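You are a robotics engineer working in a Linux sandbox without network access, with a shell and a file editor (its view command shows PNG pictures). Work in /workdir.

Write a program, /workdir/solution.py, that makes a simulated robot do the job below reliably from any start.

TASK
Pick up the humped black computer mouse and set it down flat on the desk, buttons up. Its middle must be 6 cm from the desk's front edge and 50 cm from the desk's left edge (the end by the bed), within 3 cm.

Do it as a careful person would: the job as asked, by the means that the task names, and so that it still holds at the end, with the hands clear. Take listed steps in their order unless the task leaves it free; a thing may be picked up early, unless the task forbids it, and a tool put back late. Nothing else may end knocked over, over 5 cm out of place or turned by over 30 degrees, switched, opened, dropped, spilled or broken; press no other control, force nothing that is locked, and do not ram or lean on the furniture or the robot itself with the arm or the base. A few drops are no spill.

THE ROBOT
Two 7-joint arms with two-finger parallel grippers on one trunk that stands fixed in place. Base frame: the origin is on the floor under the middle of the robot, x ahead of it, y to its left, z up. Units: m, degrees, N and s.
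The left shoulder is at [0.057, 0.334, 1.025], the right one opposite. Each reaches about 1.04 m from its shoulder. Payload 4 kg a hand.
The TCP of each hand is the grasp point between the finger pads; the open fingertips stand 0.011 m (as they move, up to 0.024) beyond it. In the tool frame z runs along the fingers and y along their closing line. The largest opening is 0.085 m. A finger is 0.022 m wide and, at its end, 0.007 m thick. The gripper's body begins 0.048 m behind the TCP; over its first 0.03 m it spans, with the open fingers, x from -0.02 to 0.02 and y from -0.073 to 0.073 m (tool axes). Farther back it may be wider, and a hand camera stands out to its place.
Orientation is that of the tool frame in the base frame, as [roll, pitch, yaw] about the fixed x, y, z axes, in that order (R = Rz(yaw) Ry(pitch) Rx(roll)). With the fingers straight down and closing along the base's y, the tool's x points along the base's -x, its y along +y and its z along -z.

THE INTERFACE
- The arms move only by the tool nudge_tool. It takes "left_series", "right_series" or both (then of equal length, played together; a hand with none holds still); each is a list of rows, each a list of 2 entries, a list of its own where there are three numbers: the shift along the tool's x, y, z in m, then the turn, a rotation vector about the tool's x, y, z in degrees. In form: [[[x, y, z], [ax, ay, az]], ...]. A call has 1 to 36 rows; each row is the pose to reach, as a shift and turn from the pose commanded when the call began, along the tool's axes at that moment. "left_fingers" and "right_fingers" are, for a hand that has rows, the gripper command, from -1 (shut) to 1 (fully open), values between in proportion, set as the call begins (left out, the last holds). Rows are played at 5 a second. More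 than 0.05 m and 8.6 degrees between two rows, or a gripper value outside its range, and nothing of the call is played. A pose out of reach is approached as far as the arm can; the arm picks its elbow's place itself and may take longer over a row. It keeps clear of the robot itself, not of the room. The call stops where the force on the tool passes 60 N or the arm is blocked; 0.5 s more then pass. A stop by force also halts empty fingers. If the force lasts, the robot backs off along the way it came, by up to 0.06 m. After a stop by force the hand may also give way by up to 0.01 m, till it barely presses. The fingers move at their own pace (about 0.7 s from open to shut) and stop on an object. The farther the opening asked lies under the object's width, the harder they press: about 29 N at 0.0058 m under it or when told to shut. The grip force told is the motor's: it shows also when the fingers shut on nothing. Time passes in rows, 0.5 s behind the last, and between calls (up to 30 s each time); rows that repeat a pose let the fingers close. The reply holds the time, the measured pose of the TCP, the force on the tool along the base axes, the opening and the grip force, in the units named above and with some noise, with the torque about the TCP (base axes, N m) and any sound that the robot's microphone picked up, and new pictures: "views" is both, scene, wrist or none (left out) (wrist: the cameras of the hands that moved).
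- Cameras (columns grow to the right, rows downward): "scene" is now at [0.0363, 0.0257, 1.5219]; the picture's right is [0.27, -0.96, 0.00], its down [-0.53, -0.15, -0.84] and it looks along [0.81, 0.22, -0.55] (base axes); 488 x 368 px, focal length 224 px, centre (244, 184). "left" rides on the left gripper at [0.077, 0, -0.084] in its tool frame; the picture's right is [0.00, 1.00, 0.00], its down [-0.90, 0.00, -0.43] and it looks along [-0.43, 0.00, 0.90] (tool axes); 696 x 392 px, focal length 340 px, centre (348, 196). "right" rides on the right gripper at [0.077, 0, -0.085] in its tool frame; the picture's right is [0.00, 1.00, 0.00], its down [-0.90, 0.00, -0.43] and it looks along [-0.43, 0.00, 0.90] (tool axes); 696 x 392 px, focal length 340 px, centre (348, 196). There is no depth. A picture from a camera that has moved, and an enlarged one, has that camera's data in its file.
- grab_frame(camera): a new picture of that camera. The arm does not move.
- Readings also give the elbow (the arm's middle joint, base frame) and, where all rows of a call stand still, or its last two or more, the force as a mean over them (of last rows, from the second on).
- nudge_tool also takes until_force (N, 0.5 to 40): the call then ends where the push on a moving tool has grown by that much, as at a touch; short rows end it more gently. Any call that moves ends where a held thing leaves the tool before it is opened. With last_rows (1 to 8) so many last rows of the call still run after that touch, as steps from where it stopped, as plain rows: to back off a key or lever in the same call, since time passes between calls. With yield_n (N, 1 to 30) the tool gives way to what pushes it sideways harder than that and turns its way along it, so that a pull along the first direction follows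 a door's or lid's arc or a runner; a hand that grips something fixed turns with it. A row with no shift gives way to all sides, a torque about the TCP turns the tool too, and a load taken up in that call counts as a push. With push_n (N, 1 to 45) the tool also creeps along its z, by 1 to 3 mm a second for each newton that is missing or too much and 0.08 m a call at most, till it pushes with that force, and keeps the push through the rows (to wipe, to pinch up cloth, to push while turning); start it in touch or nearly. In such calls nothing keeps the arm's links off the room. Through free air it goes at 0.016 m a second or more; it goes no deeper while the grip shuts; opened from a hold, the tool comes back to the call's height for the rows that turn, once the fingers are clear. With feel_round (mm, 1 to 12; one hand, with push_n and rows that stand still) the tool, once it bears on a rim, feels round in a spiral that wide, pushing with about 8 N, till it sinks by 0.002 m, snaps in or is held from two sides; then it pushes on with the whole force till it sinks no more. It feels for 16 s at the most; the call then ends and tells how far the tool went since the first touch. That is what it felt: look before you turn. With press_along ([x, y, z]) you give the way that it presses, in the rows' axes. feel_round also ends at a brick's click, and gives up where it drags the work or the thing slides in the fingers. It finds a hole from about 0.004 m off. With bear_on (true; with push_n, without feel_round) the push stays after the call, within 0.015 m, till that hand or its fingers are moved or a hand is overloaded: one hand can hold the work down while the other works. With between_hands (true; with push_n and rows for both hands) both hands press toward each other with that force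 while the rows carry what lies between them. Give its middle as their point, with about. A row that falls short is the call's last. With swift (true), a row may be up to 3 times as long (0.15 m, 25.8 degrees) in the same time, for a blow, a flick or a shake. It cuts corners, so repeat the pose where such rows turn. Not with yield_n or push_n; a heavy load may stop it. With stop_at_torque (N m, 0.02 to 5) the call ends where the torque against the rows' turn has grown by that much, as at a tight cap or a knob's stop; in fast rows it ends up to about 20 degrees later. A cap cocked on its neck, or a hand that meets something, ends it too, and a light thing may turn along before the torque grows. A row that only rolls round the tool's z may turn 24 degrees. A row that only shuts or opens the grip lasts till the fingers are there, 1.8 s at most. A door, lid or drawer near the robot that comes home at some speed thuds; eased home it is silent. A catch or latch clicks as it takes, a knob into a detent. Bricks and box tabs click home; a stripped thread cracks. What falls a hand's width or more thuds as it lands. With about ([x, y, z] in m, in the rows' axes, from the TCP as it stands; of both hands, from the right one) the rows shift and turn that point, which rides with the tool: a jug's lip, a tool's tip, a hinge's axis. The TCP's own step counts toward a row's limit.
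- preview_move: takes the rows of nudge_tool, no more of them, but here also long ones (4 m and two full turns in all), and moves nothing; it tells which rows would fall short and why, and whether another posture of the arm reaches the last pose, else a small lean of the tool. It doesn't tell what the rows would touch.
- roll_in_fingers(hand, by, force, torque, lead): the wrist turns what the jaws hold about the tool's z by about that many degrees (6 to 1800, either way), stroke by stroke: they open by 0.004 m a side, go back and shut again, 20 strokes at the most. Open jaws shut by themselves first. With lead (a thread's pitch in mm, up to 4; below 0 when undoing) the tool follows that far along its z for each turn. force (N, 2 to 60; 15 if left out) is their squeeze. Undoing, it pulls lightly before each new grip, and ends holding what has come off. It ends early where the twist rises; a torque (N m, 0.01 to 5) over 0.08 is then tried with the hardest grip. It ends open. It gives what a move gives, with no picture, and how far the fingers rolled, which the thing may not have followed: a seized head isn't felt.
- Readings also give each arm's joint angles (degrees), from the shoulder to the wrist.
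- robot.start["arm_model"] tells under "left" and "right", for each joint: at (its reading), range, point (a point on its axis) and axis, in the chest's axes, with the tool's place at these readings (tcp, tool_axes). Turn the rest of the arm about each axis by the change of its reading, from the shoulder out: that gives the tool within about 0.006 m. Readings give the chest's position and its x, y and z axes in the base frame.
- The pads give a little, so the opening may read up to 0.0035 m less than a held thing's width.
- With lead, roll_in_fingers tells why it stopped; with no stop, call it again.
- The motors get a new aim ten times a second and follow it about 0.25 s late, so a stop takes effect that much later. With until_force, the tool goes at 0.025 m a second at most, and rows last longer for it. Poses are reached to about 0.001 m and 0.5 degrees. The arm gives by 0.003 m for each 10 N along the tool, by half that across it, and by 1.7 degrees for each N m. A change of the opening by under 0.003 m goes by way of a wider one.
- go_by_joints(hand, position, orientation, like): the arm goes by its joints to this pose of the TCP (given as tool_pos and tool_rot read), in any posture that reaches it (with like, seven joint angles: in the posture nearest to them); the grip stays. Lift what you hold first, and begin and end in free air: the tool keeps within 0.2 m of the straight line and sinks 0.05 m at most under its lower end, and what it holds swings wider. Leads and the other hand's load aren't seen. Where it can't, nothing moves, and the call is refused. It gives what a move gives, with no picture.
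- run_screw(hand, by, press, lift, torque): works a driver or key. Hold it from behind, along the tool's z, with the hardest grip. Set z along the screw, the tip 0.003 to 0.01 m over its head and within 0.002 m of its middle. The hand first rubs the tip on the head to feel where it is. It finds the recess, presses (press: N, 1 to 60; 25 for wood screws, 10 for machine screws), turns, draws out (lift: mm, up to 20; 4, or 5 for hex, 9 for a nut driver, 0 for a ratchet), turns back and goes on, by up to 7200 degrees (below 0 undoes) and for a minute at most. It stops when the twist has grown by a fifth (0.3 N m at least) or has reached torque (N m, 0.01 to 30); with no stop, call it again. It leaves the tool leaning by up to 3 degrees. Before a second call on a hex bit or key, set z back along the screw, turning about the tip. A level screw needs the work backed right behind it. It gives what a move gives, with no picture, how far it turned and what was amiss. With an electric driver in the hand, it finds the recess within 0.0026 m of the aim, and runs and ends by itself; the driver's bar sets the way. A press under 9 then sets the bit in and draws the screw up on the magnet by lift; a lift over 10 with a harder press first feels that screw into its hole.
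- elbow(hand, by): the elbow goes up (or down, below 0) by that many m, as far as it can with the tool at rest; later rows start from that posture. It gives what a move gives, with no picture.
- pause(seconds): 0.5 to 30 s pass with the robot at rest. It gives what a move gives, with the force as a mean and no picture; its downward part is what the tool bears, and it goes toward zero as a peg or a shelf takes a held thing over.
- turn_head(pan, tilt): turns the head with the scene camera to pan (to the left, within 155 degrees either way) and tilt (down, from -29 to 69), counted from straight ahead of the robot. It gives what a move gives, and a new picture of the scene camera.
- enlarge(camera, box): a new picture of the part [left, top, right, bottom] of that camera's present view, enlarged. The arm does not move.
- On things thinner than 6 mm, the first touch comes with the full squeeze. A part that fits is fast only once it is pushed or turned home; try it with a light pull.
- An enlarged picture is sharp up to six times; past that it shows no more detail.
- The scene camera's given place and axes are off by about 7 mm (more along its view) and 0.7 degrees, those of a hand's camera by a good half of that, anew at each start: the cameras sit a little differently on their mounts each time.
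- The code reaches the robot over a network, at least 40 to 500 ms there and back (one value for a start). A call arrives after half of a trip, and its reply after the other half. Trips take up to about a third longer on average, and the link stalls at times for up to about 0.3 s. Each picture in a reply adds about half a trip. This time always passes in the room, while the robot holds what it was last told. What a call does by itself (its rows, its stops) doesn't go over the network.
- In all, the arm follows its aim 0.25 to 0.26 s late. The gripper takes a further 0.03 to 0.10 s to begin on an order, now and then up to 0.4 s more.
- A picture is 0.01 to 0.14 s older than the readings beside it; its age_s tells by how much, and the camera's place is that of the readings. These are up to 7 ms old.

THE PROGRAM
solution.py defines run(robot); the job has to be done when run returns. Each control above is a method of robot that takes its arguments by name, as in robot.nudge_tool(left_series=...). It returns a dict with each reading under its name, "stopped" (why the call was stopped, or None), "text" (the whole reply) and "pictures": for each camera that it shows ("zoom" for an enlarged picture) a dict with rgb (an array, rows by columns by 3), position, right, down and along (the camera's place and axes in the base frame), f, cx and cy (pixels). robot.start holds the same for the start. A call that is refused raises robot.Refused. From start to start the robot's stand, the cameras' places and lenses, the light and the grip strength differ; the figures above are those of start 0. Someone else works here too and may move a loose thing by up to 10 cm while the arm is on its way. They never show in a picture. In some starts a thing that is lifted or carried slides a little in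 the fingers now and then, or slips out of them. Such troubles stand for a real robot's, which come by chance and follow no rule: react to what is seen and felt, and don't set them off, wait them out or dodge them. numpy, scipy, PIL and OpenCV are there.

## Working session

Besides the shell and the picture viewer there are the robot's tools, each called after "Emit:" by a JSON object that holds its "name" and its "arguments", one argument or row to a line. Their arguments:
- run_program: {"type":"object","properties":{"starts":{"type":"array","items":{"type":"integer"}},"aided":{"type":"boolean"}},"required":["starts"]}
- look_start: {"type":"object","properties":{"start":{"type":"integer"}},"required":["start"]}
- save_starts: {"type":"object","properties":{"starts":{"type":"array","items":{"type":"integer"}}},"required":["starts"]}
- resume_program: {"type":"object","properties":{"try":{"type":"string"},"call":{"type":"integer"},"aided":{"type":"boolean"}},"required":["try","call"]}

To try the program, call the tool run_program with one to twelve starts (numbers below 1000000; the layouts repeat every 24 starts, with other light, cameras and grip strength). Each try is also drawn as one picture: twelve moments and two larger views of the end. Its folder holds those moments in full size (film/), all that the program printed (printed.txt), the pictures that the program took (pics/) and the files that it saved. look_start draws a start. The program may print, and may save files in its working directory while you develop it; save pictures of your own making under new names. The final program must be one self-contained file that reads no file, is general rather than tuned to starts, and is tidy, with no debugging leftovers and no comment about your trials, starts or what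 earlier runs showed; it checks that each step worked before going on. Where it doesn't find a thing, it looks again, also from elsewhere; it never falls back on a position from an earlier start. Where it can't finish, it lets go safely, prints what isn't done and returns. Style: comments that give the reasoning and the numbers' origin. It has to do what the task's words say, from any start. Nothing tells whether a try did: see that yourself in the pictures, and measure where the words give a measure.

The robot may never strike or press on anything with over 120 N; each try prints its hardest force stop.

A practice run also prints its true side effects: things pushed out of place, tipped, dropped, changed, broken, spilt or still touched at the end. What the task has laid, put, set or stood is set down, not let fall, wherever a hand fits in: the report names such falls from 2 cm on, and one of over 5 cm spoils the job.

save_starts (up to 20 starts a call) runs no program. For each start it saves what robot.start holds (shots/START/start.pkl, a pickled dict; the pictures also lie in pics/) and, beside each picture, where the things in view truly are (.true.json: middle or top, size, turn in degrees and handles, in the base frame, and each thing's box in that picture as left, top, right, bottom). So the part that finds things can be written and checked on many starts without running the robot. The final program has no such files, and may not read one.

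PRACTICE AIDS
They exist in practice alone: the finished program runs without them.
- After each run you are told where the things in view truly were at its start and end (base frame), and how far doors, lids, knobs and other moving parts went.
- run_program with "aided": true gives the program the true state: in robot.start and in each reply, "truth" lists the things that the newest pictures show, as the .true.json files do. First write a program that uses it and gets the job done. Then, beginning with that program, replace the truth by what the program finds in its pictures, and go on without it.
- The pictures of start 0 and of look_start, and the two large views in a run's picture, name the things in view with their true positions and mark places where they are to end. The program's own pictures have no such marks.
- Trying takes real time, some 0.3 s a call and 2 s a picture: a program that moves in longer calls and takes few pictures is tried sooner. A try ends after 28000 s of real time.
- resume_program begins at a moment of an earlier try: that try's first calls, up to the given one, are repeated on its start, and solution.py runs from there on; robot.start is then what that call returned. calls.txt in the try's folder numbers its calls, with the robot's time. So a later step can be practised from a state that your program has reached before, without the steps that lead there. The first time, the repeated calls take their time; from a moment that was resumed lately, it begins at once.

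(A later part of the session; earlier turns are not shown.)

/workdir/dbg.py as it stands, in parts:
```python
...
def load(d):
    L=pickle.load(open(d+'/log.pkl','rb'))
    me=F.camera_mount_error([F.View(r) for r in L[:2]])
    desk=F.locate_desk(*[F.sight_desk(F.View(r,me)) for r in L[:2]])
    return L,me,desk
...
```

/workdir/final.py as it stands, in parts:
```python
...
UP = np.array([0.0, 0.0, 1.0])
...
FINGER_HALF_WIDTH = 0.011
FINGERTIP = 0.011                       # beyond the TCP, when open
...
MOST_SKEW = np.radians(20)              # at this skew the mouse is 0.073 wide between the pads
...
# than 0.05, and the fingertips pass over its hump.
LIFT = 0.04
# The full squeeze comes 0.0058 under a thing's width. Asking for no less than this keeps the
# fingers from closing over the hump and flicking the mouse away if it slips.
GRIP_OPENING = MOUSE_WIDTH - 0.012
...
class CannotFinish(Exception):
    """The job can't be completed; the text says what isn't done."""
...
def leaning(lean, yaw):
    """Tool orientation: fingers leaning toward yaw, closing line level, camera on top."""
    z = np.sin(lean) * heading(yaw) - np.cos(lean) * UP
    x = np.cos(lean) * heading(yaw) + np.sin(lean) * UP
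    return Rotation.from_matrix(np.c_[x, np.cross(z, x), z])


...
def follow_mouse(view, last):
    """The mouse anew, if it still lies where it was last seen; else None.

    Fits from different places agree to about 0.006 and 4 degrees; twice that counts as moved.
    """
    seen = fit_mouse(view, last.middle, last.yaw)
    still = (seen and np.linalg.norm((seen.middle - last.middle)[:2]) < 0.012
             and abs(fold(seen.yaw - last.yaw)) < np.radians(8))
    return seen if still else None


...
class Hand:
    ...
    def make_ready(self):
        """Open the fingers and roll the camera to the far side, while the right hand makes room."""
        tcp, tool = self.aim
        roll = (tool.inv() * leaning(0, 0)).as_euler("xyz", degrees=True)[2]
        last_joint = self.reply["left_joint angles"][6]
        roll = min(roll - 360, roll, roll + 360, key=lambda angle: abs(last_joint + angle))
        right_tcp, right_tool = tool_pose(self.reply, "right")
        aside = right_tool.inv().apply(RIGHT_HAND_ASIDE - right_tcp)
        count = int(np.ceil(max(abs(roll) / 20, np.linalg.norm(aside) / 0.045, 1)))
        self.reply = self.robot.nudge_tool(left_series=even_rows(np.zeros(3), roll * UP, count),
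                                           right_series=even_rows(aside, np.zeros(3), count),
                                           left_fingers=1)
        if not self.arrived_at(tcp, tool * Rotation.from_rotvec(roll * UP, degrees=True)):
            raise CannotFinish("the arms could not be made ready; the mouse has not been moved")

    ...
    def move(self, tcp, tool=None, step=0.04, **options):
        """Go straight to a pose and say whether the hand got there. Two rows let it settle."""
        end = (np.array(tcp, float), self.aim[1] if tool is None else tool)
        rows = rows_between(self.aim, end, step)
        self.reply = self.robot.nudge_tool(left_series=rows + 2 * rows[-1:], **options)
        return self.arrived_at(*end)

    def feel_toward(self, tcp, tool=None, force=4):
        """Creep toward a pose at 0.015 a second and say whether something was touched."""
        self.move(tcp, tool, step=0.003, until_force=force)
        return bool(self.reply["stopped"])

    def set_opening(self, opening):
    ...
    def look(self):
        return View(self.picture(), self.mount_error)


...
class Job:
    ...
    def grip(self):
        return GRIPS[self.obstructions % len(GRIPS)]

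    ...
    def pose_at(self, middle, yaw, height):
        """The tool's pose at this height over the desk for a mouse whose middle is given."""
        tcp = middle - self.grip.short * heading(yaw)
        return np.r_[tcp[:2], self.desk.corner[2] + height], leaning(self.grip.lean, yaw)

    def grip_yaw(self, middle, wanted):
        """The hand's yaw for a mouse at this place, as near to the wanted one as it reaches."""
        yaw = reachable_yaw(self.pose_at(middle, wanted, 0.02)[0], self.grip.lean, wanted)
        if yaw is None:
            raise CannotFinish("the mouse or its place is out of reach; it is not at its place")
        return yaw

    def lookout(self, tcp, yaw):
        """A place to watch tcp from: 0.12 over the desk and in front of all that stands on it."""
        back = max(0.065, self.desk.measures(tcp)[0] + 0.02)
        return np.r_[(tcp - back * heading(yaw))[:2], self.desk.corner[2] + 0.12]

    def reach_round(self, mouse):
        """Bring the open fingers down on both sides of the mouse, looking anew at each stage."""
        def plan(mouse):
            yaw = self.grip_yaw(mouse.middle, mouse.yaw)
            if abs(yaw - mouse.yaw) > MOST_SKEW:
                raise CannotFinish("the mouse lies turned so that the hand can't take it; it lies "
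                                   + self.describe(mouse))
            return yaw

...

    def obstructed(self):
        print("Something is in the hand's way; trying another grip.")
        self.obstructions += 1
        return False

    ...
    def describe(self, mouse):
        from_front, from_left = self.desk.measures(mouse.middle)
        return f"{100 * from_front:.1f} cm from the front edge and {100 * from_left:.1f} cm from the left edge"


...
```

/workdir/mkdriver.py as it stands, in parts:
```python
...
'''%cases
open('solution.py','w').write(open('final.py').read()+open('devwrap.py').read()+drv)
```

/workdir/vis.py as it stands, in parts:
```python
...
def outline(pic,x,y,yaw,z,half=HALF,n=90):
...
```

Emit:
{"name": "run_program", "arguments": {
  "starts": [0,2,3,7],
  "aided": true
}}

```text
start 0: the program ran to its end; ended at 100 s after 51 calls; force stops 0; side effects: none; picture: runs/012_start0/film.png
truly, at the start (base frame, m): mouse middle [0.825, 0.13, 0.778], turned -90.0 degrees; desk top [0.9, -0.15, 0.76], turned -90.0 degrees; mouse button middle [0.799, 0.118, 0.79], slid to -0.0 (shut 0.0, open 0.002); connector pin middle [0.843, -0.264, 0.763], turned 10.0 degrees; 27 mm gear middle [0.85, -0.229, 0.764], turned 132.0 degrees; connector pin middle [0.853, -0.167, 0.763], turned 10.0 degrees; connector pin middle [0.862, -0.272, 0.763], turned 10.0 degrees
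truly, at the end (base frame, m): mouse middle [0.84, -0.051, 0.778], turned -86.0 degrees; desk top [0.9, -0.15, 0.76], turned -90.0 degrees; mouse button middle [0.815, -0.065, 0.79], slid to -0.0 (shut 0.0, open 0.002); model truck front left wheel middle [0.909, -0.134, 0.81], turned to -0.0 degrees (shut 0.0, open 360.0); connector pin middle [0.853, -0.167, 0.763], turned 10.0 degrees; connector pin middle [0.883, -0.189, 0.763], turned 107.0 degrees; memory stick middle [0.903, 0.081, 0.765], turned -19.0 degrees; 27 mm gear middle [0.85, -0.229, 0.764], turned 132.0 degrees; connector pin middle [0.976, -0.096, 0.763], turned 125.0 degrees; connector pin middle [0.843, -0.264, 0.763], turned 10.0 degrees; 22 mm gear middle [0.876, -0.252, 0.764], turned 123.0 degrees; 32 mm gear middle [0.923, -0.221, 0.764], turned 121.0 degrees; connector pin middle [0.862, -0.272, 0.763], turned 10.0 degrees; 20 mm holed beam middle [0.916, -0.254, 0.764], turned 164.0 degrees; 30 mm holed beam middle [0.872, -0.297, 0.764], turned -69.0 degrees; 17 mm gear middle [0.902, -0.283, 0.764], turned 10.0 degrees
truly, parts that move: mouse button slides from 0 (shut) to 2 (open) mm: -0 at the start, -0 to -0 on the way, -0 at the end; model truck front left wheel turns from 0 (shut) to 360 (open) degrees: -0 at the start, -0 to -0 on the way, -0 at the end; model truck front right wheel turns from 0 (shut) to 360 (open) degrees: -0 at the start, -0 to -0 on the way, -0 at the end; computer power button slides from 0 (shut) to 3 (open) mm: -0 at the start, -0 to -0 on the way, -0 at the end
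Something is in the hand's way; trying another grip.
Done: the mouse lies flat, 5.8 cm from the front edge and 50.0 cm from the left edge.

start 2: the program ran to its end; ended at 90 s after 46 calls; force stops 0; side effects: none; picture: runs/012_start2/film.png
truly, at the start (base frame, m): mouse middle [0.825, 0.08, 0.778], turned -90.0 degrees; desk top [0.9, -0.2, 0.76], turned -90.0 degrees; mouse button middle [0.799, 0.068, 0.79], slid to -0.0 (shut 0.0, open 0.002)
truly, at the end (base frame, m): mouse middle [0.834, -0.101, 0.778], turned -88.0 degrees; desk top [0.9, -0.2, 0.76], turned -90.0 degrees; mouse button middle [0.809, -0.114, 0.79], slid to -0.0 (shut 0.0, open 0.002); model truck front left wheel middle [0.909, -0.184, 0.81], turned to -0.0 degrees (shut 0.0, open 360.0); connector pin middle [0.853, -0.217, 0.763], turned 10.0 degrees; connector pin middle [0.883, -0.239, 0.763], turned 107.0 degrees; memory stick middle [0.9, 0.023, 0.765], turned -12.0 degrees; 27 mm gear middle [0.85, -0.279, 0.764], turned 132.0 degrees; connector pin middle [0.976, -0.146, 0.763], turned 125.0 degrees; connector pin middle [0.843, -0.314, 0.763], turned 10.0 degrees; 22 mm gear middle [0.876, -0.302, 0.764], turned 123.0 degrees; 32 mm gear middle [0.923, -0.271, 0.764], turned 121.0 degrees; connector pin middle [0.862, -0.322, 0.763], turned 10.0 degrees; 20 mm holed beam middle [0.916, -0.304, 0.764], turned 164.0 degrees; 30 mm holed beam middle [0.872, -0.347, 0.764], turned -69.0 degrees; 17 mm gear middle [0.903, -0.332, 0.764], turned 10.0 degrees
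truly, parts that move: mouse button slides from 0 (shut) to 2 (open) mm: -0 at the start, -0 to -0 on the way, -0 at the end; model truck front left wheel turns from 0 (shut) to 360 (open) degrees: -0 at the start, -0 to -0 on the way, -0 at the end; model truck front right wheel turns from 0 (shut) to 360 (open) degrees: -0 at the start, -0 to -0 on the way, -0 at the end; computer power button slides from 0 (shut) to 3 (open) mm: -0 at the start, -0 to -0 on the way, -0 at the end
Done: the mouse lies flat, 5.4 cm from the front edge and 49.9 cm from the left edge.

start 3: the program ran to its end; ended at 87 s after 46 calls; force stops 0; side effects: none; picture: runs/012_start3/film.png
truly, at the start (base frame, m): mouse middle [0.825, 0.13, 0.778], turned -90.0 degrees; desk top [0.9, -0.15, 0.76], turned -90.0 degrees; mouse button middle [0.799, 0.118, 0.79], slid to -0.0 (shut 0.0, open 0.002); connector pin middle [0.843, -0.264, 0.763], turned 10.0 degrees; 27 mm gear middle [0.85, -0.229, 0.764], turned 132.0 degrees; connector pin middle [0.853, -0.167, 0.763], turned 10.0 degrees; connector pin middle [0.862, -0.272, 0.763], turned 10.0 degrees
truly, at the end (base frame, m): mouse middle [0.835, -0.054, 0.778], turned -98.0 degrees; desk top [0.9, -0.15, 0.76], turned -90.0 degrees; mouse button middle [0.808, -0.062, 0.79], slid to -0.0 (shut 0.0, open 0.002); model truck front left wheel middle [0.909, -0.134, 0.81], turned to -0.0 degrees (shut 0.0, open 360.0); connector pin middle [0.853, -0.167, 0.763], turned 10.0 degrees; connector pin middle [0.883, -0.189, 0.763], turned 107.0 degrees; memory stick middle [0.904, 0.072, 0.765], turned -12.0 degrees; 27 mm gear middle [0.85, -0.229, 0.764], turned 132.0 degrees; connector pin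 middle [0.976, -0.096, 0.763], turned 125.0 degrees; connector pin middle [0.843, -0.264, 0.763], turned 10.0 degrees; 22 mm gear middle [0.876, -0.252, 0.764], turned 123.0 degrees; 32 mm gear middle [0.923, -0.221, 0.764], turned 121.0 degrees; connector pin middle [0.862, -0.272, 0.763], turned 10.0 degrees; 20 mm holed beam middle [0.916, -0.254, 0.764], turned 164.0 degrees; 30 mm holed beam middle [0.872, -0.297, 0.764], turned -69.0 degrees; 17 mm gear middle [0.902, -0.283, 0.764], turned 10.0 degrees
truly, parts that move: mouse button slides from 0 (shut) to 2 (open) mm: -0 at the start, -0 to -0 on the way, -0 at the end; model truck front left wheel turns from 0 (shut) to 360 (open) degrees: -0 at the start, -0 to -0 on the way, -0 at the end; model truck front right wheel turns from 0 (shut) to 360 (open) degrees: -0 at the start, -0 to -0 on the way, -0 at the end; computer power button slides from 0 (shut) to 3 (open) mm: -0 at the start, -0 to -0 on the way, -0 at the end
Done: the mouse lies flat, 5.6 cm from the front edge and 50.2 cm from the left edge.

start 7: the program ran to its end; ended at 83 s after 43 calls; force stops 0; side effects: none; picture: runs/012_start7/film.png
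truly, at the start (base frame, m): mouse middle [0.775, 0.08, 0.778], turned -90.0 degrees; desk top [0.85, -0.2, 0.76], turned -90.0 degrees; 27 mm gear middle [0.8, -0.279, 0.764], turned 132.0 degrees; connector pin middle [0.803, -0.217, 0.763], turned 10.0 degrees; connector pin middle [0.793, -0.314, 0.763], turned 10.0 degrees; connector pin middle [0.812, -0.322, 0.763], turned 10.0 degrees; 22 mm gear middle [0.826, -0.302, 0.764], turned 123.0 degrees; connector pin middle [0.833, -0.239, 0.763], turned 107.0 degrees; model truck front left wheel middle [0.859, -0.184, 0.81], turned to -0.0 degrees (shut 0.0, open 360.0); 40 mm holed beam middle [0.81, -0.373, 0.764], turned 153.0 degrees; 30 mm holed beam middle [0.822, -0.347, 0.764], turned -69.0 degrees; 17 mm gear middle [0.852, -0.333, 0.764], turned 10.0 degrees; 20 mm holed beam middle [0.866, -0.304, 0.764], turned 164.0 degrees; mouse button middle [0.749, 0.068, 0.79], slid to -0.0 (shut 0.0, open 0.002); 32 mm gear middle [0.873, -0.271, 0.764], turned 121.0 degrees; 32 mm gear middle [0.832, -0.41, 0.764], turned -68.0 degrees
truly, at the end (base frame, m): mouse middle [0.789, -0.101, 0.778], turned -90.0 degrees; desk top [0.85, -0.2, 0.76], turned -90.0 degrees; mouse button middle [0.763, -0.113, 0.79], slid to -0.0 (shut 0.0, open 0.002); model truck front left wheel middle [0.859, -0.184, 0.81], turned to -0.0 degrees (shut 0.0, open 360.0); connector pin middle [0.803, -0.217, 0.763], turned 10.0 degrees; memory stick middle [0.85, 0.023, 0.765], turned -12.0 degrees; connector pin middle [0.833, -0.239, 0.763], turned 107.0 degrees; 27 mm gear middle [0.8, -0.279, 0.764], turned 132.0 degrees; connector pin middle [0.926, -0.146, 0.763], turned 125.0 degrees; connector pin middle [0.793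, -0.314, 0.763], turned 10.0 degrees; 22 mm gear middle [0.826, -0.302, 0.764], turned 123.0 degrees; 32 mm gear middle [0.873, -0.271, 0.764], turned 121.0 degrees; connector pin middle [0.812, -0.322, 0.763], turned 10.0 degrees; 20 mm holed beam middle [0.866, -0.304, 0.764], turned 164.0 degrees; 30 mm holed beam middle [0.822, -0.347, 0.764], turned -69.0 degrees; 17 mm gear middle [0.852, -0.333, 0.764], turned 10.0 degrees
truly, parts that move: model truck front left wheel turns from 0 (shut) to 360 (open) degrees: -0 at the start, -0 to -0 on the way, -0 at the end; mouse button slides from 0 (shut) to 2 (open) mm: -0 at the start, -0 to -0 on the way, -0 at the end; model truck front right wheel turns from 0 (shut) to 360 (open) degrees: -0 at the start, -0 to -0 on the way, -0 at the end; computer power button slides from 0 (shut) to 3 (open) mm: -0 at the start, -0 to -0 on the way, -0 at the end
Done: the mouse lies flat, 5.8 cm from the front edge and 50.1 cm from the left edge.
```

```bash
cd /workdir && for s in 0 2 3; do echo "--- $s"; sed -n '/========/,$p' runs/012_start$s/trace.txt | grep -v grab | sed -n '7,$p' | sed 's/J\[[^]]*\]//; s/stopped in row/ROW/; s/(left hand): the force on the tool changed by as muc//; s/nudge //; s/left_fingers/fg/' | cut -c1-200; done
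```

```text
--- 0
   seen ([0.8696, 0.0271, 0.7732], -1.5, 0.9) desk follow
{'until_force': 6} t65.2 [0.864, 0.0265, 0.8187] [-179.8, -49.9, -1.8] F[0.2, -0.8, 0.4] w0.0855 g0.1   [([0.87, 0.029, 0.778], -91.0, 0)]
   seen ([0.8773, 0.0296, 0.7589], -5.5, 0.66) desk follow
{'until_force': 4} t69.1 [0.8699, 0.0279, 0.786] [-179.5, -50.0, -4.9] F[-0.3, -0.2, 1.5] w0.0855 g0.1  ROW 15  [([0.87, 0.029, 0.778], -91.0, 0)]
{} t71.8 [0.7622, 0.0355, 0.8823] [-179.9, -50.1, -4.9] F[0.4, 0.4, 0.0] w0.0855 g0.0   [([0.87, 0.029, 0.778], -91.0, 0)]
   seen ([0.8696, 0.0273, 0.7739], -1.5, 0.94) desk [0.7864, 0.449, 0.7605]
{} t74.5 [0.7622, 0.0299, 0.8821] [179.4, -65.0, -1.2] F[-0.3, 0.0, 0.2] w0.0855 g0.0   [([0.87, 0.029, 0.778], -91.0, 0)]
   seen ([0.8693, 0.0274, 0.774], -1.6, 0.93) desk follow
{'until_force': 6} t80.0 [0.8468, 0.0276, 0.8211] [179.4, -65.0, -1.2] F[-1.0, -0.5, -0.4] w0.0855 g0.0   [([0.87, 0.029, 0.778], -91.0, 0)]
   seen ([0.8776, 0.029, 0.7638], -5.8, 0.63) desk follow
{'until_force': 4} t84.6 [0.8535, 0.0301, 0.7797] [179.9, -65.3, -5.1] F[-0.3, 0.6, 1.1] w0.0855 g0.1  ROW 18  [([0.87, 0.029, 0.778], -91.0, 0)]
{} t85.8 [0.8537, 0.0299, 0.7844] [179.5, -65.0, -5.1] F[0.3, 0.5, -0.2] w0.0855 g0.1   [([0.87, 0.029, 0.778], -91.0, 0)]
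   seen ([0.8757, 0.0275, 0.7673], -2.2, 0.67) desk follow
{'fg': 0.2705882352941178} t87.4 [0.8536, 0.03, 0.7842] [179.4, -65.0, -5.1] F[0.6, 0.4, 0.0] w0.0652 g28.3   [([0.87, 0.029, 0.778], -91.0, 0)]
{} t89.5 [0.8543, 0.0303, 0.8249] [179.5, -64.9, -5.2] F[0.3, 0.1, -0.8] w0.0652 g27.6   [([0.871, 0.029, 0.819], -91.0, 0)]
{} t91.7 [0.8187, -0.0501, 0.8256] [-180.0, -64.6, -0.9] F[0.2, -0.2, -2.0] w0.0652 g28.6   [([0.835, -0.05, 0.819], -86.0, 0)]
{'until_force': 3} t95.9 [0.8236, -0.051, 0.7842] [179.5, -64.9, -0.3] F[0.5, -0.3, 0.0] w0.0652 g28.5  ROW 16  [([0.84, -0.051, 0.778], -86.0, 0)]
{'fg': 1.0} t97.1 [0.8234, -0.0509, 0.7843] [179.5, -64.9, -0.3] F[-0.2, 0.6, -0.3] w0.0853 g0.0   [([0.84, -0.051, 0.778], -86.0, 0)]
{} t99.6 [0.7575, -0.0513, 0.8877] [179.5, -64.9, -0.3] F[-1.2, -0.4, 0.1] w0.0853 g0.1   [([0.84, -0.051, 0.778], -86.0, 0)]
   seen ([0.8402, -0.0514, 0.773], 3.6, 0.92) desk [0.7864, 0.449, 0.7651]
--- 2
   seen ([0.8633, 0.1719, 0.7756], -1.2, 0.77) desk follow
{'until_force': 6} t68.6 [0.8577, 0.1739, 0.8186] [-180.0, -49.9, -1.3] F[-0.1, -0.1, 0.0] w0.0854 g0.1   [([0.863, 0.174, 0.783], -89.0, 7)]
   seen ([0.8681, 0.1723, 0.7718], -0.7, 0.46) desk follow
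{'until_force': 4} t73.0 [0.8632, 0.1752, 0.7751] [-180.0, -49.9, -0.8] F[-0.6, 0.2, -0.1] w0.0854 g0.0  ROW 17  [([0.863, 0.174, 0.783], -89.0, 7)]
{} t74.3 [0.8623, 0.175, 0.7817] [-179.9, -49.9, -0.9] F[-0.6, -0.1, -0.6] w0.0854 g0.1   [([0.863, 0.174, 0.783], -89.0, 7)]
   seen ([0.8706, 0.1721, 0.7703], 0.7, 0.52) desk follow
{'fg': 0.2705882352941178} t75.8 [0.8621, 0.1752, 0.7818] [-179.9, -49.9, -0.9] F[-1.0, 0.6, 1.5] w0.0655 g31.6   [([0.863, 0.176, 0.782], -88.0, 6)]
{} t77.9 [0.8613, 0.1747, 0.8208] [-179.9, -49.9, -0.9] F[-0.1, 0.2, -1.2] w0.0655 g32.1   [([0.862, 0.175, 0.821], -88.0, 6)]
{} t81.7 [0.8345, -0.1032, 0.8211] [-180.0, -49.9, -0.3] F[-0.3, -0.2, -1.0] w0.0655 g32.2   [([0.836, -0.103, 0.822], -88.0, 6)]
{'until_force': 3} t86.1 [0.8352, -0.1023, 0.7812] [-179.9, -49.8, -0.4] F[-0.8, 0.0, 0.8] w0.0655 g31.6  ROW 17  [([0.837, -0.102, 0.782], -88.0, 6)]
{'fg': 1.0} t87.2 [0.8352, -0.1024, 0.7812] [-179.9, -49.8, -0.4] F[0.4, -0.6, 0.1] w0.085 g0.1   [([0.834, -0.101, 0.778], -88.0, 0)]
{} t89.7 [0.7607, -0.1031, 0.8796] [-179.9, -49.8, -0.4] F[0.7, 0.6, 0.7] w0.085 g0.1   [([0.834, -0.101, 0.778], -88.0, 0)]
   seen ([0.8348, -0.1018, 0.77], 1.6, 0.98) desk [0.7847, 0.3979, 0.7596]
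--- 3
   seen ([0.8419, 0.0669, 0.7844], -0.9, 0.94) desk follow
{'until_force': 6} t66.3 [0.836, 0.0698, 0.8197] [-179.9, -49.7, -0.6] F[-1.1, 0.6, -0.3] w0.0851 g0.0   [([0.841, 0.067, 0.786], -90.0, 11)]
   seen ([0.8466, 0.0671, 0.7771], -0.6, 0.72) desk follow
{'until_force': 4} t71.1 [0.841, 0.0701, 0.7757] [180.0, -49.8, -0.5] F[0.4, 0.0, 1.2] w0.0851 g0.0  ROW 18  [([0.841, 0.067, 0.786], -90.0, 11)]
{} t72.4 [0.8402, 0.0695, 0.7821] [180.0, -49.8, -0.6] F[0.6, 0.3, -0.9] w0.0851 g0.1   [([0.841, 0.067, 0.786], -90.0, 11)]
   seen ([0.8476, 0.0674, 0.7776], -1.2, 0.63) desk follow
{'fg': 0.2705882352941178} t74.1 [0.8401, 0.0695, 0.7822] [180.0, -49.8, -0.6] F[-0.2, -0.4, 0.0] w0.0656 g42.9   [([0.841, 0.069, 0.786], -88.0, 11)]
{} t76.2 [0.8399, 0.07, 0.8216] [-179.9, -49.8, -0.6] F[0.6, -0.7, -0.9] w0.0656 g42.6   [([0.84, 0.069, 0.826], -88.0, 11)]
{} t78.8 [0.8337, -0.0526, 0.8213] [-179.6, -50.2, -0.8] F[0.8, -0.5, -0.6] w0.0648 g41.7   [([0.834, -0.054, 0.824], -87.0, 14)]
{'until_force': 3} t83.0 [0.8315, -0.0531, 0.785] [-179.7, -50.2, -0.7] F[0.8, 0.6, -0.6] w0.0646 g39.7  ROW 15  [([0.833, -0.055, 0.787], -85.0, 15)]
{'fg': 1.0} t84.3 [0.8315, -0.0532, 0.785] [-179.7, -50.2, -0.7] F[-0.3, -0.1, 0.4] w0.0853 g0.0   [([0.835, -0.054, 0.778], -98.0, 0)]
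{} t86.6 [0.759, -0.0526, 0.8807] [180.0, -49.9, -0.6] F[0.2, -0.7, -0.7] w0.0853 g0.1   [([0.835, -0.054, 0.778], -98.0, 0)]
   seen ([0.8354, -0.0542, 0.7705], -8.2, 0.97) desk [0.7856, 0.4482, 0.7602]
```

```bash
cd /workdir && python3 - <<'E'
s=open('final.py').read()
def rep(a,b):
    global s
    assert s.count(a)==1,a
    s=s.replace(a,b)
a=s.index('    def reach_round(self, mouse):'); b=s.index('    def obstructed(self):')
s=s[:a]+'''    def yaw_to_take(self, mouse):
        yaw = self.grip_yaw(mouse.middle, mouse.yaw)
        if abs(yaw - mouse.yaw) > MOST_SKEW:
            raise CannotFinish("the mouse is turned so that the hand can't take it; it lies "
                               + self.describe(mouse))
        return yaw

    def reach_round(self, mouse):
        """Bring the open fingers down on both sides of the mouse; say whether they got there.

        The aim comes from the lookout, the nearest place that shows the whole outline. Someone may
        move the mouse meanwhile, so a new picture at each stage makes sure that it is still there.
        """
        yaw = self.yaw_to_take(mouse)
        tcp, tool = self.pose_at(mouse.middle, yaw, OVER_HUMP)
        if not self.hand.move(self.lookout(tcp, yaw), tool):
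            return self.obstructed()
        mouse = self.look_again(mouse)
        if not mouse:
            return False

        yaw = self.yaw_to_take(mouse)
        if not self.hand.move(*self.pose_at(mouse.middle, yaw, OVER_HUMP), step=0.005, until_force=6):
            return self.obstructed()
        if not self.look_again(mouse):
            return False

        # The mouse is widest low down, so the fingertips feel their way to the desk itself. The
        # pictures give its height to about 0.004; a touch well above that is on something else.
        lean = self.grip.lean
        tips = FINGERTIP * np.cos(lean) + FINGER_HALF_WIDTH * np.sin(lean)      # under the TCP
        self.hand.feel_toward(self.pose_at(mouse.middle, yaw, tips - 0.008)[0], force=4)
        level = self.hand.tcp[2] - tips
        if level > self.desk.corner[2] + 0.007:
            return self.obstructed()
        self.desk = self.desk._replace(corner=np.r_[self.desk.corner[:2], level])

        # Closing on the mouse lengthens the fingers by 0.007; they then clear the desk by 0.002.
        if not self.hand.move(self.hand.tcp + (0.007 * np.cos(lean) + 0.002) * UP):
            return self.obstructed()
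        return bool(self.look_again(mouse))

    def look_again(self, mouse):
        seen = follow_mouse(self.hand.look(), mouse)
        if not seen:
            print("The mouse is not where it was last seen; looking for it again.")
        return seen

'''+s[b:]
rep('''    def feel_toward(self, tcp, tool=None, force=4):
        """Creep toward a pose at 0.015 a second and say whether something was touched."""
        self.move(tcp, tool, step=0.003, until_force=force)
        return bool(self.reply["stopped"])
''','''    def feel_toward(self, tcp, force):
        """Creep toward a place at 0.015 a second, until something pushes back with this force."""
        self.move(tcp, step=0.003, until_force=force)
''')
rep('''LIFT = 0.04
''','''LIFT = 0.04
OVER_HUMP = 0.06                        # TCP height at which the fingertips clear the hump by 0.008
''')
rep('''    Fits from different places agree to about 0.006 and 4 degrees; twice that counts as moved.
''','''    Fits from different places agree to 0.008 and 5 degrees; well beyond that, it has been moved.
''')
rep('np.radians(8))\n    return seen','np.radians(10))\n    return seen')
open('final.py','w').write(s)
E
cat final.py devwrap.py > solution.py; cat >> solution.py <<'E'

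_sd=sight_desk; _n=[0,0]
def sight_desk(v):
    r=_sd(v)
    if v.tcp[2]<1.1: return None
    return r
_find0=_find
def _find(v,d):
    _n[0]+=1; m=_find0(v,d)
    print(_n[0], m and m.middle.round(3), m and round(m.match,2))
    if _n[0]<=4: return None
    if _n[0]==5 and m: return m._replace(middle=m.middle+[0.02,0.08,0])
    return m
E
python3 -c "import solution"
```

```text
(no output)
```

Emit:
{"name": "run_program", "arguments": {
  "starts": [0,1,2],
  "aided": true
}}

```text
start 0: the program ran to its end; ended at 199 s after 113 calls; force stops 0; side effects: none; picture: runs/013_start0/film.png
truly, at the start (base frame, m): mouse middle [0.825, 0.13, 0.778], turned -90.0 degrees; desk top [0.9, -0.15, 0.76], turned -90.0 degrees; mouse button middle [0.799, 0.118, 0.79], slid to -0.0 (shut 0.0, open 0.002); connector pin middle [0.843, -0.264, 0.763], turned 10.0 degrees; 27 mm gear middle [0.85, -0.229, 0.764], turned 132.0 degrees; connector pin middle [0.853, -0.167, 0.763], turned 10.0 degrees; connector pin middle [0.862, -0.272, 0.763], turned 10.0 degrees
truly, at the end (base frame, m): mouse middle [0.839, 0.025, 0.778], turned -93.0 degrees; desk top [0.9, -0.15, 0.76], turned -90.0 degrees; mouse button middle [0.813, 0.015, 0.79], slid to -0.0 (shut 0.0, open 0.002); memory stick middle [0.901, 0.075, 0.765], turned -16.0 degrees; model truck front left wheel middle [0.909, -0.134, 0.81], turned to -0.0 degrees (shut 0.0, open 360.0); connector pin middle [0.853, -0.167, 0.763], turned 10.0 degrees; connector pin middle [0.883, -0.189, 0.763], turned 107.0 degrees; connector pin middle [0.976, -0.096, 0.763], turned 125.0 degrees; 27 mm gear middle [0.85, -0.229, 0.764], turned 132.0 degrees; 27 mm gear middle [0.989, -0.128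, 0.764], turned -98.0 degrees; monitor middle [0.999, 0.154, 0.979], turned -47.0 degrees; model truck front right wheel middle [1.048, -0.077, 0.81], turned to -0.0 degrees (shut 0.0, open 360.0); 32 mm gear middle [0.923, -0.221, 0.764], turned 121.0 degrees; 22 mm gear middle [0.876, -0.252, 0.764], turned 123.0 degrees; connector pin middle [0.843, -0.264, 0.763], turned 10.0 degrees; connector pin middle [0.862, -0.272, 0.763], turned 10.0 degrees
truly, parts that move: mouse button slides from 0 (shut) to 2 (open) mm: -0 at the start, -0 to -0 on the way, -0 at the end; model truck front left wheel turns from 0 (shut) to 360 (open) degrees: -0 at the start, -0 to -0 on the way, -0 at the end; model truck front right wheel turns from 0 (shut) to 360 (open) degrees: -0 at the start, -0 to -0 on the way, -0 at the end; computer power button slides from 0 (shut) to 3 (open) mm: -0 at the start, -0 to -0 on the way, -0 at the end
1 [0.832 0.123 0.768] 0.93
2 [0.826 0.128 0.773] 0.98
3 [0.826 0.128 0.774] 1.0
4 [0.827 0.128 0.772] 0.96
5 [0.828 0.129 0.771] 0.9
The mouse is not where it was last seen; looking for it again.
6 [0.827 0.129 0.771] 0.81
7 [0.833 0.057 0.782] 0.92
8 [0.833 0.054 0.782] 0.91
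9 [0.834 0.048 0.78 ] 0.93
Something is in the hand's way; trying another grip.
10 [0.833 0.048 0.781] 0.91
11 [0.837 0.037 0.773] 0.96
12 [0.838 0.024 0.774] 0.97
13 [0.839 0.024 0.774] 0.97
Not done: the mouse has not been set down flat at its place; it lies 5.6 cm from the front edge and 42.4 cm from the left edge.

start 1: the program ran to its end; ended at 69 s after 36 calls; force stops 0; side effects: none; picture: runs/013_start1/film.png
truly, at the start (base frame, m): mouse middle [0.775, 0.08, 0.778], turned -90.0 degrees; desk top [0.85, -0.2, 0.76], turned -90.0 degrees; mouse button middle [0.749, 0.068, 0.79], slid to -0.0 (shut 0.0, open 0.002); 27 mm gear middle [0.8, -0.279, 0.764], turned 132.0 degrees; connector pin middle [0.803, -0.217, 0.763], turned 10.0 degrees; connector pin middle [0.793, -0.314, 0.763], turned 10.0 degrees; connector pin middle [0.812, -0.322, 0.763], turned 10.0 degrees; model truck front left wheel middle [0.859, -0.184, 0.81], turned to -0.0 degrees (shut 0.0, open 360.0); 22 mm gear middle [0.826, -0.302, 0.764], turned 123.0 degrees
truly, at the end (base frame, m): mouse middle [0.784, -0.104, 0.778], turned -91.0 degrees; desk top [0.85, -0.2, 0.76], turned -90.0 degrees; mouse button middle [0.758, -0.115, 0.79], slid to -0.0 (shut 0.0, open 0.002); model truck front left wheel middle [0.859, -0.184, 0.81], turned to -0.0 degrees (shut 0.0, open 360.0); connector pin middle [0.803, -0.217, 0.763], turned 10.0 degrees; connector pin middle [0.833, -0.239, 0.763], turned 107.0 degrees; memory stick middle [0.85, 0.023, 0.765], turned -12.0 degrees; 27 mm gear middle [0.8, -0.279, 0.764], turned 132.0 degrees; connector pin middle [0.926, -0.146, 0.763], turned 125.0 degrees; connector pin middle [0.793, -0.314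, 0.763], turned 10.0 degrees; 22 mm gear middle [0.826, -0.302, 0.764], turned 123.0 degrees; 32 mm gear middle [0.873, -0.271, 0.764], turned 121.0 degrees; connector pin middle [0.812, -0.322, 0.763], turned 10.0 degrees; 20 mm holed beam middle [0.866, -0.304, 0.764], turned 164.0 degrees; 30 mm holed beam middle [0.822, -0.347, 0.764], turned -69.0 degrees; 17 mm gear middle [0.852, -0.333, 0.764], turned 10.0 degrees
truly, parts that move: mouse button slides from 0 (shut) to 2 (open) mm: -0 at the start, -0 to -0 on the way, -0 at the end; model truck front left wheel turns from 0 (shut) to 360 (open) degrees: -0 at the start, -0 to -0 on the way, -0 at the end; model truck front right wheel turns from 0 (shut) to 360 (open) degrees: -0 at the start, -0 to -0 on the way, -0 at the end; computer power button slides from 0 (shut) to 3 (open) mm: -0 at the start, -0 to -0 on the way, -0 at the end
1 None None
2 [0.775 0.077 0.77 ] 1.0
3 [0.778 0.079 0.769] 0.83
4 [0.774 0.077 0.769] 0.98
5 [0.775 0.077 0.768] 0.96
The mouse is not where it was last seen; looking for it again.
6 [0.775 0.078 0.769] 0.8
7 [ 0.783 -0.105  0.772] 0.98
Done: the mouse lies flat, 5.8 cm from the front edge and 50.1 cm from the left edge.

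start 2: the program ran to its end; ended at 213 s after 121 calls; force stops 0; side effects: mouse doesn't lie flat; picture: runs/013_start2/film.png
truly, at the start (base frame, m): mouse middle [0.825, 0.08, 0.778], turned -90.0 degrees; desk top [0.9, -0.2, 0.76], turned -90.0 degrees; mouse button middle [0.799, 0.068, 0.79], slid to -0.0 (shut 0.0, open 0.002)
truly, at the end (base frame, m): mouse middle [0.827, 0.025, 0.785], turned -99.0 degrees; desk top [0.9, -0.2, 0.76], turned -90.0 degrees; mouse button middle [0.798, 0.018, 0.793], slid to -0.0 (shut 0.0, open 0.002); memory stick middle [0.902, 0.022, 0.765], turned -12.0 degrees; model truck front left wheel middle [0.909, -0.184, 0.81], turned to -0.0 degrees (shut 0.0, open 360.0); monitor middle [0.999, 0.104, 0.979], turned -47.0 degrees; connector pin middle [0.853, -0.217, 0.763], turned 10.0 degrees; connector pin middle [0.976, -0.146, 0.763], turned 125.0 degrees; connector pin middle [0.883, -0.239, 0.763], turned 107.0 degrees; 27 mm gear middle [0.989, -0.178, 0.764], turned -98.0 degrees; model truck front right wheel middle [1.048, -0.127, 0.81], turned to -0.0 degrees (shut 0.0, open 360.0); 104 mm model tyre middle [0.945, 0.305, 0.785], turned -80.0 degrees; 27 mm gear middle [0.85, -0.279, 0.764], turned 132.0 degrees; 32 mm gear middle [0.923, -0.271, 0.764], turned 121.0 degrees; 50 mm holed beam middle [1.006, -0.219, 0.764], turned 83.0 degrees; 22 mm gear middle [0.876, -0.302, 0.764], turned 123.0 degrees
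truly, parts that move: mouse button slides from 0 (shut) to 2 (open) mm: -0 at the start, -0 to -0 on the way, -0 at the end; model truck front left wheel turns from 0 (shut) to 360 (open) degrees: -0 at the start, -0 to -0 on the way, -0 at the end; model truck front right wheel turns from 0 (shut) to 360 (open) degrees: -0 at the start, -0 to -0 on the way, -0 at the end; computer power button slides from 0 (shut) to 3 (open) mm: -0 at the start, -0 to -0 on the way, -0 at the end
1 None None
2 [0.827 0.077 0.771] 1.0
3 [0.827 0.078 0.771] 1.0
4 [0.826 0.077 0.77 ] 0.98
5 [0.828 0.078 0.77 ] 0.96
The mouse is not where it was last seen; looking for it again.
6 [0.826 0.079 0.77 ] 0.78
7 [0.828 0.052 0.78 ] 0.9
8 [0.829 0.048 0.781] 0.9
9 [0.83  0.042 0.782] 0.92
10 [0.831 0.037 0.781] 0.91
11 [0.83  0.032 0.781] 0.91
12 [0.829 0.027 0.782] 0.9
13 [0.829 0.023 0.781] 0.88
Not done: the mouse has not been set down flat at its place; it lies 4.8 cm from the front edge and 37.3 cm from the left edge.
```

```bash
cd /workdir && for s in 2; do echo "--- $s"; cat runs/013_start$s/trace.txt | grep -v grab | sed 's/stopped in row/ROW/; s/(left hand): the force on the tool changed by as muc//; s/nudge //; s/left_fingers/fg/' | cut -c1-260 | sed -n 1,42p; done; grep -n -i "stopped" runs/013_start2/calls.txt | head -5
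```

```text
--- 2
{'fg': 1} t3.1 [0.5133, 0.1761, 1.0449] [180.0, -0.1, 0.2] F[-1.3, -1.1, 0.0] w0.0851 g0.1 J[59.4, 39.6, 79.4, 78.2, -38.9, 92.4, 14.8]  [([0.825, 0.08, 0.778], -90.0, 0)]
{} t5.8 [0.6002, 0.3489, 1.0215] [180.0, -45.0, 0.2] F[-0.4, 0.2, -0.8] w0.0851 g0.1 J[47.3, 16.3, 62.8, 119.9, -75.3, 21.0, 73.9]  [([0.825, 0.08, 0.778], -90.0, 0)]
{} t8.3 [0.601, 0.1192, 1.0197] [-179.9, -45.0, 0.1] F[-0.7, 0.5, 0.1] w0.0851 g0.0 J[85.3, 38.6, 82.3, 109.7, -59.1, 26.6, 24.3]  [([0.825, 0.08, 0.778], -90.0, 0)]
{} t11.5 [0.541, 0.2605, 1.1409] [180.0, -45.0, 0.2] F[0.1, -0.2, 0.3] w0.0851 g0.1 J[105.6, 23.5, 120.2, 111.4, -42.0, 40.3, 31.1]  [([0.825, 0.08, 0.778], -90.0, 0)]
{} t15.3 [0.5404, 0.4808, 1.1405] [180.0, -45.0, 0.2] F[0.3, -0.5, 0.7] w0.0851 g0.0 J[99.1, 2.1, 134.6, 107.3, -39.9, 41.9, 57.5]  [([0.825, 0.08, 0.778], -90.0, 0)]
   seen None desk [0.7849, 0.397, 0.7612]
{} t23.0 [0.664, 0.0493, 0.9626] [179.9, -44.9, -0.5] F[0.0, -0.4, 0.2] w0.0851 g0.2 J[175.2, -52.6, 109.9, 96.9, 100.9, 67.6, -96.5]  [([0.825, 0.08, 0.778], -90.0, 0)]
   seen None desk [0.7849, 0.397, 0.7612]
{} t24.9 [0.6635, 0.0341, 0.9625] [179.9, -44.9, -0.5] F[0.3, -0.1, 0.2] w0.0851 g0.0 J[175.2, -64.9, 94.2, 95.2, 110.3, 83.9, -92.6]  [([0.825, 0.08, 0.778], -90.0, 0)]
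   seen None desk [0.7849, 0.397, 0.7612]
{} t27.9 [0.6601, 0.2449, 0.9622] [179.9, -44.9, -0.5] F[-0.6, 0.6, -0.4] w0.0851 g0.0 J[142.4, -64.6, 85.9, 113.5, 110.0, 74.8, -83.8]  [([0.825, 0.08, 0.778], -90.0, 0)]
   seen None desk [0.7849, 0.397, 0.7612]
{} t30.9 [0.6594, 0.0315, 1.0656] [179.9, -44.9, -0.5] F[0.0, -0.9, 0.7] w0.0851 g0.1 J[175.4, -54.0, 92.1, 86.3, 98.5, 83.7, -83.0]  [([0.825, 0.08, 0.778], -90.0, 0)]
   seen ([0.8479, 0.1575, 0.7698], -0.4, 0.96) desk [0.7849, 0.397, 0.7612]
{} t34.1 [0.766, 0.1587, 0.8796] [-179.9, -50.3, -0.3] F[0.1, 0.7, 0.5] w0.0851 g0.0 J[160.5, -72.2, 104.7, 97.0, 126.6, 66.6, -91.8]  [([0.825, 0.08, 0.778], -90.0, 0)]
   seen None desk follow
   seen ([0.8258, 0.0789, 0.7698], -1.1, 0.78) desk [0.7849, 0.397, 0.7612]
{} t37.1 [0.759, 0.0794, 0.8785] [179.9, -50.2, -0.7] F[0.3, 0.0, -0.1] w0.0851 g0.0 J[170.6, -73.5, 104.8, 91.4, 125.7, 70.7, -93.3]  [([0.825, 0.08, 0.778], -90.0, 0)]
   seen ([0.8259, 0.0784, 0.7706], -0.6, 0.92) desk follow
{'until_force': 6} t42.0 [0.8228, 0.079, 0.8199] [179.9, -50.1, -0.3] F[0.2, -0.2, 1.5] w0.0851 g0.1 J[173.4, -81.1, 107.9, 77.9, 129.7, 63.3, -88.1]  [([0.825, 0.08, 0.778], -90.0, 0)]
   seen ([0.8261, 0.0789, 0.7691], -0.7, 0.71) desk follow
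{'until_force': 4} t46.6 [0.8227, 0.0782, 0.7754] [180.0, -50.1, -0.3] F[-0.4, -0.2, 0.2] w0.0851 g0.6 J[174.0, -84.8, 110.4, 77.2, 134.0, 61.8, -91.4] ROW 18  [([0.825, 0.08, 0.778], -90.0, 0)]
{} t47.9 [0.8227, 0.0785, 0.7824] [179.9, -50.1, -0.3] F[0.5, -0.4, 0.0] w0.0851 g0.1 J[173.9, -84.2, 110.0, 77.4, 133.3, 62.0, -90.9]  [([0.825, 0.08, 0.778], -90.0, 0)]
   seen ([0.8274, 0.0792, 0.7673], -1.0, 0.61) desk follow
{'fg': 0.2705882352941178} t49.5 [0.8227, 0.0785, 0.7829] [180.0, -50.1, -0.3] F[0.6, 0.4, 2.2] w0.0661 g31.4 J[173.9, -84.2, 110.1, 77.4, 133.3, 62.0, -90.9]  [([0.825, 0.078, 0.778], -91.0, 0)]
{} t51.5 [0.8224, 0.0786, 0.8218] [179.9, -50.1, -0.3] F[0.5, 0.1, -1.6] w0.0661 g31.7 J[173.4, -80.8, 107.9, 78.0, 129.5, 63.3, -88.1]  [([0.825, 0.079, 0.817], -91.0, 0)]
{} t52.7 [0.8251, 0.0543, 0.8222] [-180.0, -50.2, -0.6] F[0.9, -0.2, 0.2] w0.0661 g32.1 J[175.3, -89.5, 94.0, 74.8, 137.7, 71.8, -79.5]  [([0.827, 0.054, 0.817], -91.0, 0)]
{'until_force': 3} t55.8 [0.8246, 0.0547, 0.7937] [-180.0, -50.3, -0.6] F[0.3, 0.3, 1.2] w0.0661 g32.4 J[175.3, -92.6, 94.2, 74.7, 141.0, 71.3, -80.4] ROW 12  [([0.827, 0.054, 0.789], -91.0, 0)]
{'until_force': 8} t57.6 [0.8241, 0.0541, 0.7897] [179.5, -50.7, -0.3] F[-1.1, -0.3, 1.8] w0.0661 g32.5 J[175.1, -93.4, 94.2, 75.2, 142.2, 71.1, -81.1] ROW 6 h [([0.825, 0.054, 0.785], -91.0, 8)]
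{'fg': 1.0} t58.9 [0.8241, 0.0541, 0.7897] [179.5, -50.7, -0.3] F[0.4, 0.6, -0.7] w0.085 g0.0 J[175.1, -93.4, 94.2, 75.2, 142.2, 71.1, -81.0]  [([0.825, 0.054, 0.784], -92.0, 8)]
{} t61.2 [0.7597, 0.055, 0.8788] [179.5, -50.7, -0.3] F[-0.3, -0.1, -0.7] w0.085 g0.1 J[172.8, -85.0, 89.9, 89.1, 135.4, 83.1, -84.5]  [([0.825, 0.054, 0.784], -92.0, 8)]
   seen ([0.8279, 0.0524, 0.7801], -1.8, 0.9) desk [0.7849, 0.397, 0.7599]
{} t63.6 [0.7582, 0.0543, 0.8795] [-179.8, -50.2, -1.8] F[-0.9, 0.8, -0.4] w0.085 g0.0 J[172.6, -84.8, 89.7, 89.1, 134.5, 82.7, -83.2]  [([0.825, 0.054, 0.784], -92.0, 8)]
   seen ([0.8275, 0.0523, 0.7807], -1.7, 0.93) desk follow
{'until_force': 6} t68.5 [0.8231, 0.0522, 0.8189] [-179.8, -50.2, -1.8] F[-0.3, -0.3, -0.1] w0.085 g0.0 J[174.9, -90.9, 92.3, 75.4, 139.0, 72.2, -77.8]  [([0.825, 0.054, 0.784], -92.0, 8)]
   seen ([0.8299, 0.0529, 0.7765], -2.0, 0.71) desk follow
{'until_force': 4} t73.0 [0.8231, 0.0524, 0.7754] [-179.9, -50.1, -1.8] F[0.0, 0.9, 0.9] w0.085 g0.0 J[175.0, -94.5, 94.5, 74.9, 142.7, 70.0, -80.2] ROW 18  [([0.825, 0.054, 0.784], -92.0, 8)]
{} t74.3 [0.8227, 0.0525, 0.7815] [-179.8, -50.2, -1.8] F[-1.1, 0.1, -0.2] w0.085 g0.0 J[175.0, -94.0, 94.3, 75.1, 142.2, 70.4, -79.9]  [([0.825, 0.054, 0.784], -92.0, 8)]
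   seen ([0.8311, 0.0531, 0.7764], -2.2, 0.72) desk follow
{'fg': 0.2705882352941178} t75.8 [0.8226, 0.0526, 0.7816] [-179.8, -50.2, -1.8] F[0.0, -0.4, 0.2] w0.0653 g31.6 J[175.0, -94.0, 94.3, 75.1, 142.2, 70.5, -80.0]  [([0.826, 0.053, 0.784], -93.0, 8)]
{} t77.9 [0.823, 0.0526, 0.8215] [-179.8, -50.2, -1.8] F[0.1, -0.8, 0.1] w0.0653 g30.9 J[174.9, -90.5, 92.5, 75.5, 138.6, 72.2, -77.9]  [([0.826, 0.053, 0.824], -93.0, 8)]
{} t78.7 [0.8235, 0.0496, 0.822] [-179.8, -50.1, -1.8] F[-0.6, -0.3, -1.0] w0.0654 g30.5 J[175.3, -90.4, 92.5, 75.0, 138.5, 72.2, -77.8]  [([0.826, 0.05, 0.825], -93.0, 8)]
```

```bash
cd /workdir && python3 - <<'E'
import pickle,glob,re,numpy as np,final as F
from scipy.spatial.transform import Rotation as R
st=pickle.load(open('shots/0/start.pkl','rb')); am=st['arm_model']['left']
print(am if not isinstance(am,dict) else {k:(v if k!='joints' else [(j['range'],j['point']) for j in v]) for k,v in am.items()})
def j2(tcp,lean):
    w=np.array(tcp)-0.31*F.leaning(np.radians(lean),0).apply(F.UP)-F.SHOULDER; d=np.linalg.norm(w)
    return 90-np.degrees(np.arcsin(w[2]/d)+np.arccos((.425**2+d*d-.31**2)/(2*.425*d))),d
P=[]
for f in sorted(glob.glob('shots/*/start.pkl')):
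    s=pickle.load(open(f,'rb')); p=np.array(s['left_tool_pos']); P.append([*p,*s['left_joint angles'][:3],min(j2(p+(np.array([.6,.35,1.02])-p)*t,45*t)[0] for t in np.linspace(0,1,20))])
P=np.array(P); np.set_printoptions(suppress=True,precision=2); print(P.min(0),P.max(0))
for p in [(0.60,0.35,1.02),(0.62,0.35,1.0),(0.62,0.5,1.02),(0.62,0.24,1.06),(0.62,0.05,1.06),(0.61,0.25,0.96),(0.61,0.0,1.08)]: print(p,np.round(j2(p,45),2))
J=[]
for f in glob.glob('runs/0*/trace.txt'):
    if '013' in f: continue
    J+=[eval(m) for m in re.findall(r'J(\[.*?\])',open(f).read())]
J=np.array(J); print(J.min(0),J.max(0))
E
grep -n "fell\|short\|limit" runs/013_start2/calls.txt | head -5; sed -n 20,24p runs/013_start2/calls.txt | cut -c1-200
```

```text
{'at': [-33.82, 31.01, -67.14, 90.98, 29.08, 77.58, 143.2], 'range': [[-175.0, 175.0], [-126.0, 126.0], [-175.0, 175.0], [2.0, 145.0], [-175.0, 175.0], [-117.0, 117.0], [-175.0, 175.0]], 'point': [[0.06, 0.33, -0.1284], [0.057, 0.3345, 0.0], [0.1435, 0.4001, 0.1803], [0.2308, 0.4555, 0.3636], [0.3909, 0.3287, 0.3219], [0.4737, 0.2666, 0.2992], [0.4736, 0.2664, 0.1317]], 'axis': [[0.0, 0.0, -1.0], [-0.5565, 0.8308, 0.0], [0.428, 0.2867, 0.8571], [0.44, 0.7622, -0.4748], [0.782, -0.5851, -0.2147], [0.5991, 0.8007, 0.0], [0.0003, -0.0003, -1.0]], 'slides': [False, False, False, False, False, False, False], 'tcp': [0.4737, 0.2664, -0.0103], 'tool_axes': [[-1.0, 0.0, -0.0003], [0.0001, 1.0, -0.0003], [0.0003, -0.0003, -1.0]]}
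[  0.42   0.14   0.97 -33.8   14.9  -67.2    6.85] [  0.53   0.31   1.08   1.1   40.6  -23.8   11.99]
(0.6, 0.35, 1.02) [12.03  0.39]
(0.62, 0.35, 1.0) [16.34  0.4 ]
(0.62, 0.5, 1.02) [18.62  0.44]
(0.62, 0.24, 1.06) [12.42  0.44]
(0.62, 0.05, 1.06) [23.22  0.51]
(0.61, 0.25, 0.96) [20.89  0.38]
(0.61, 0.0, 1.08) [25.4   0.55]
[ -43.9   10.9  -56.8   31.9 -170.3  -81.2 -175.1] [ 86.6  95.6 103.3 128.7 157.2 104.1 154.9]
20 34.3 s grab_frame
21 34.5 s grab_frame
22 37.1 s nudge_tool
23 37.2 s grab_frame
24 42.0 s nudge_tool
```

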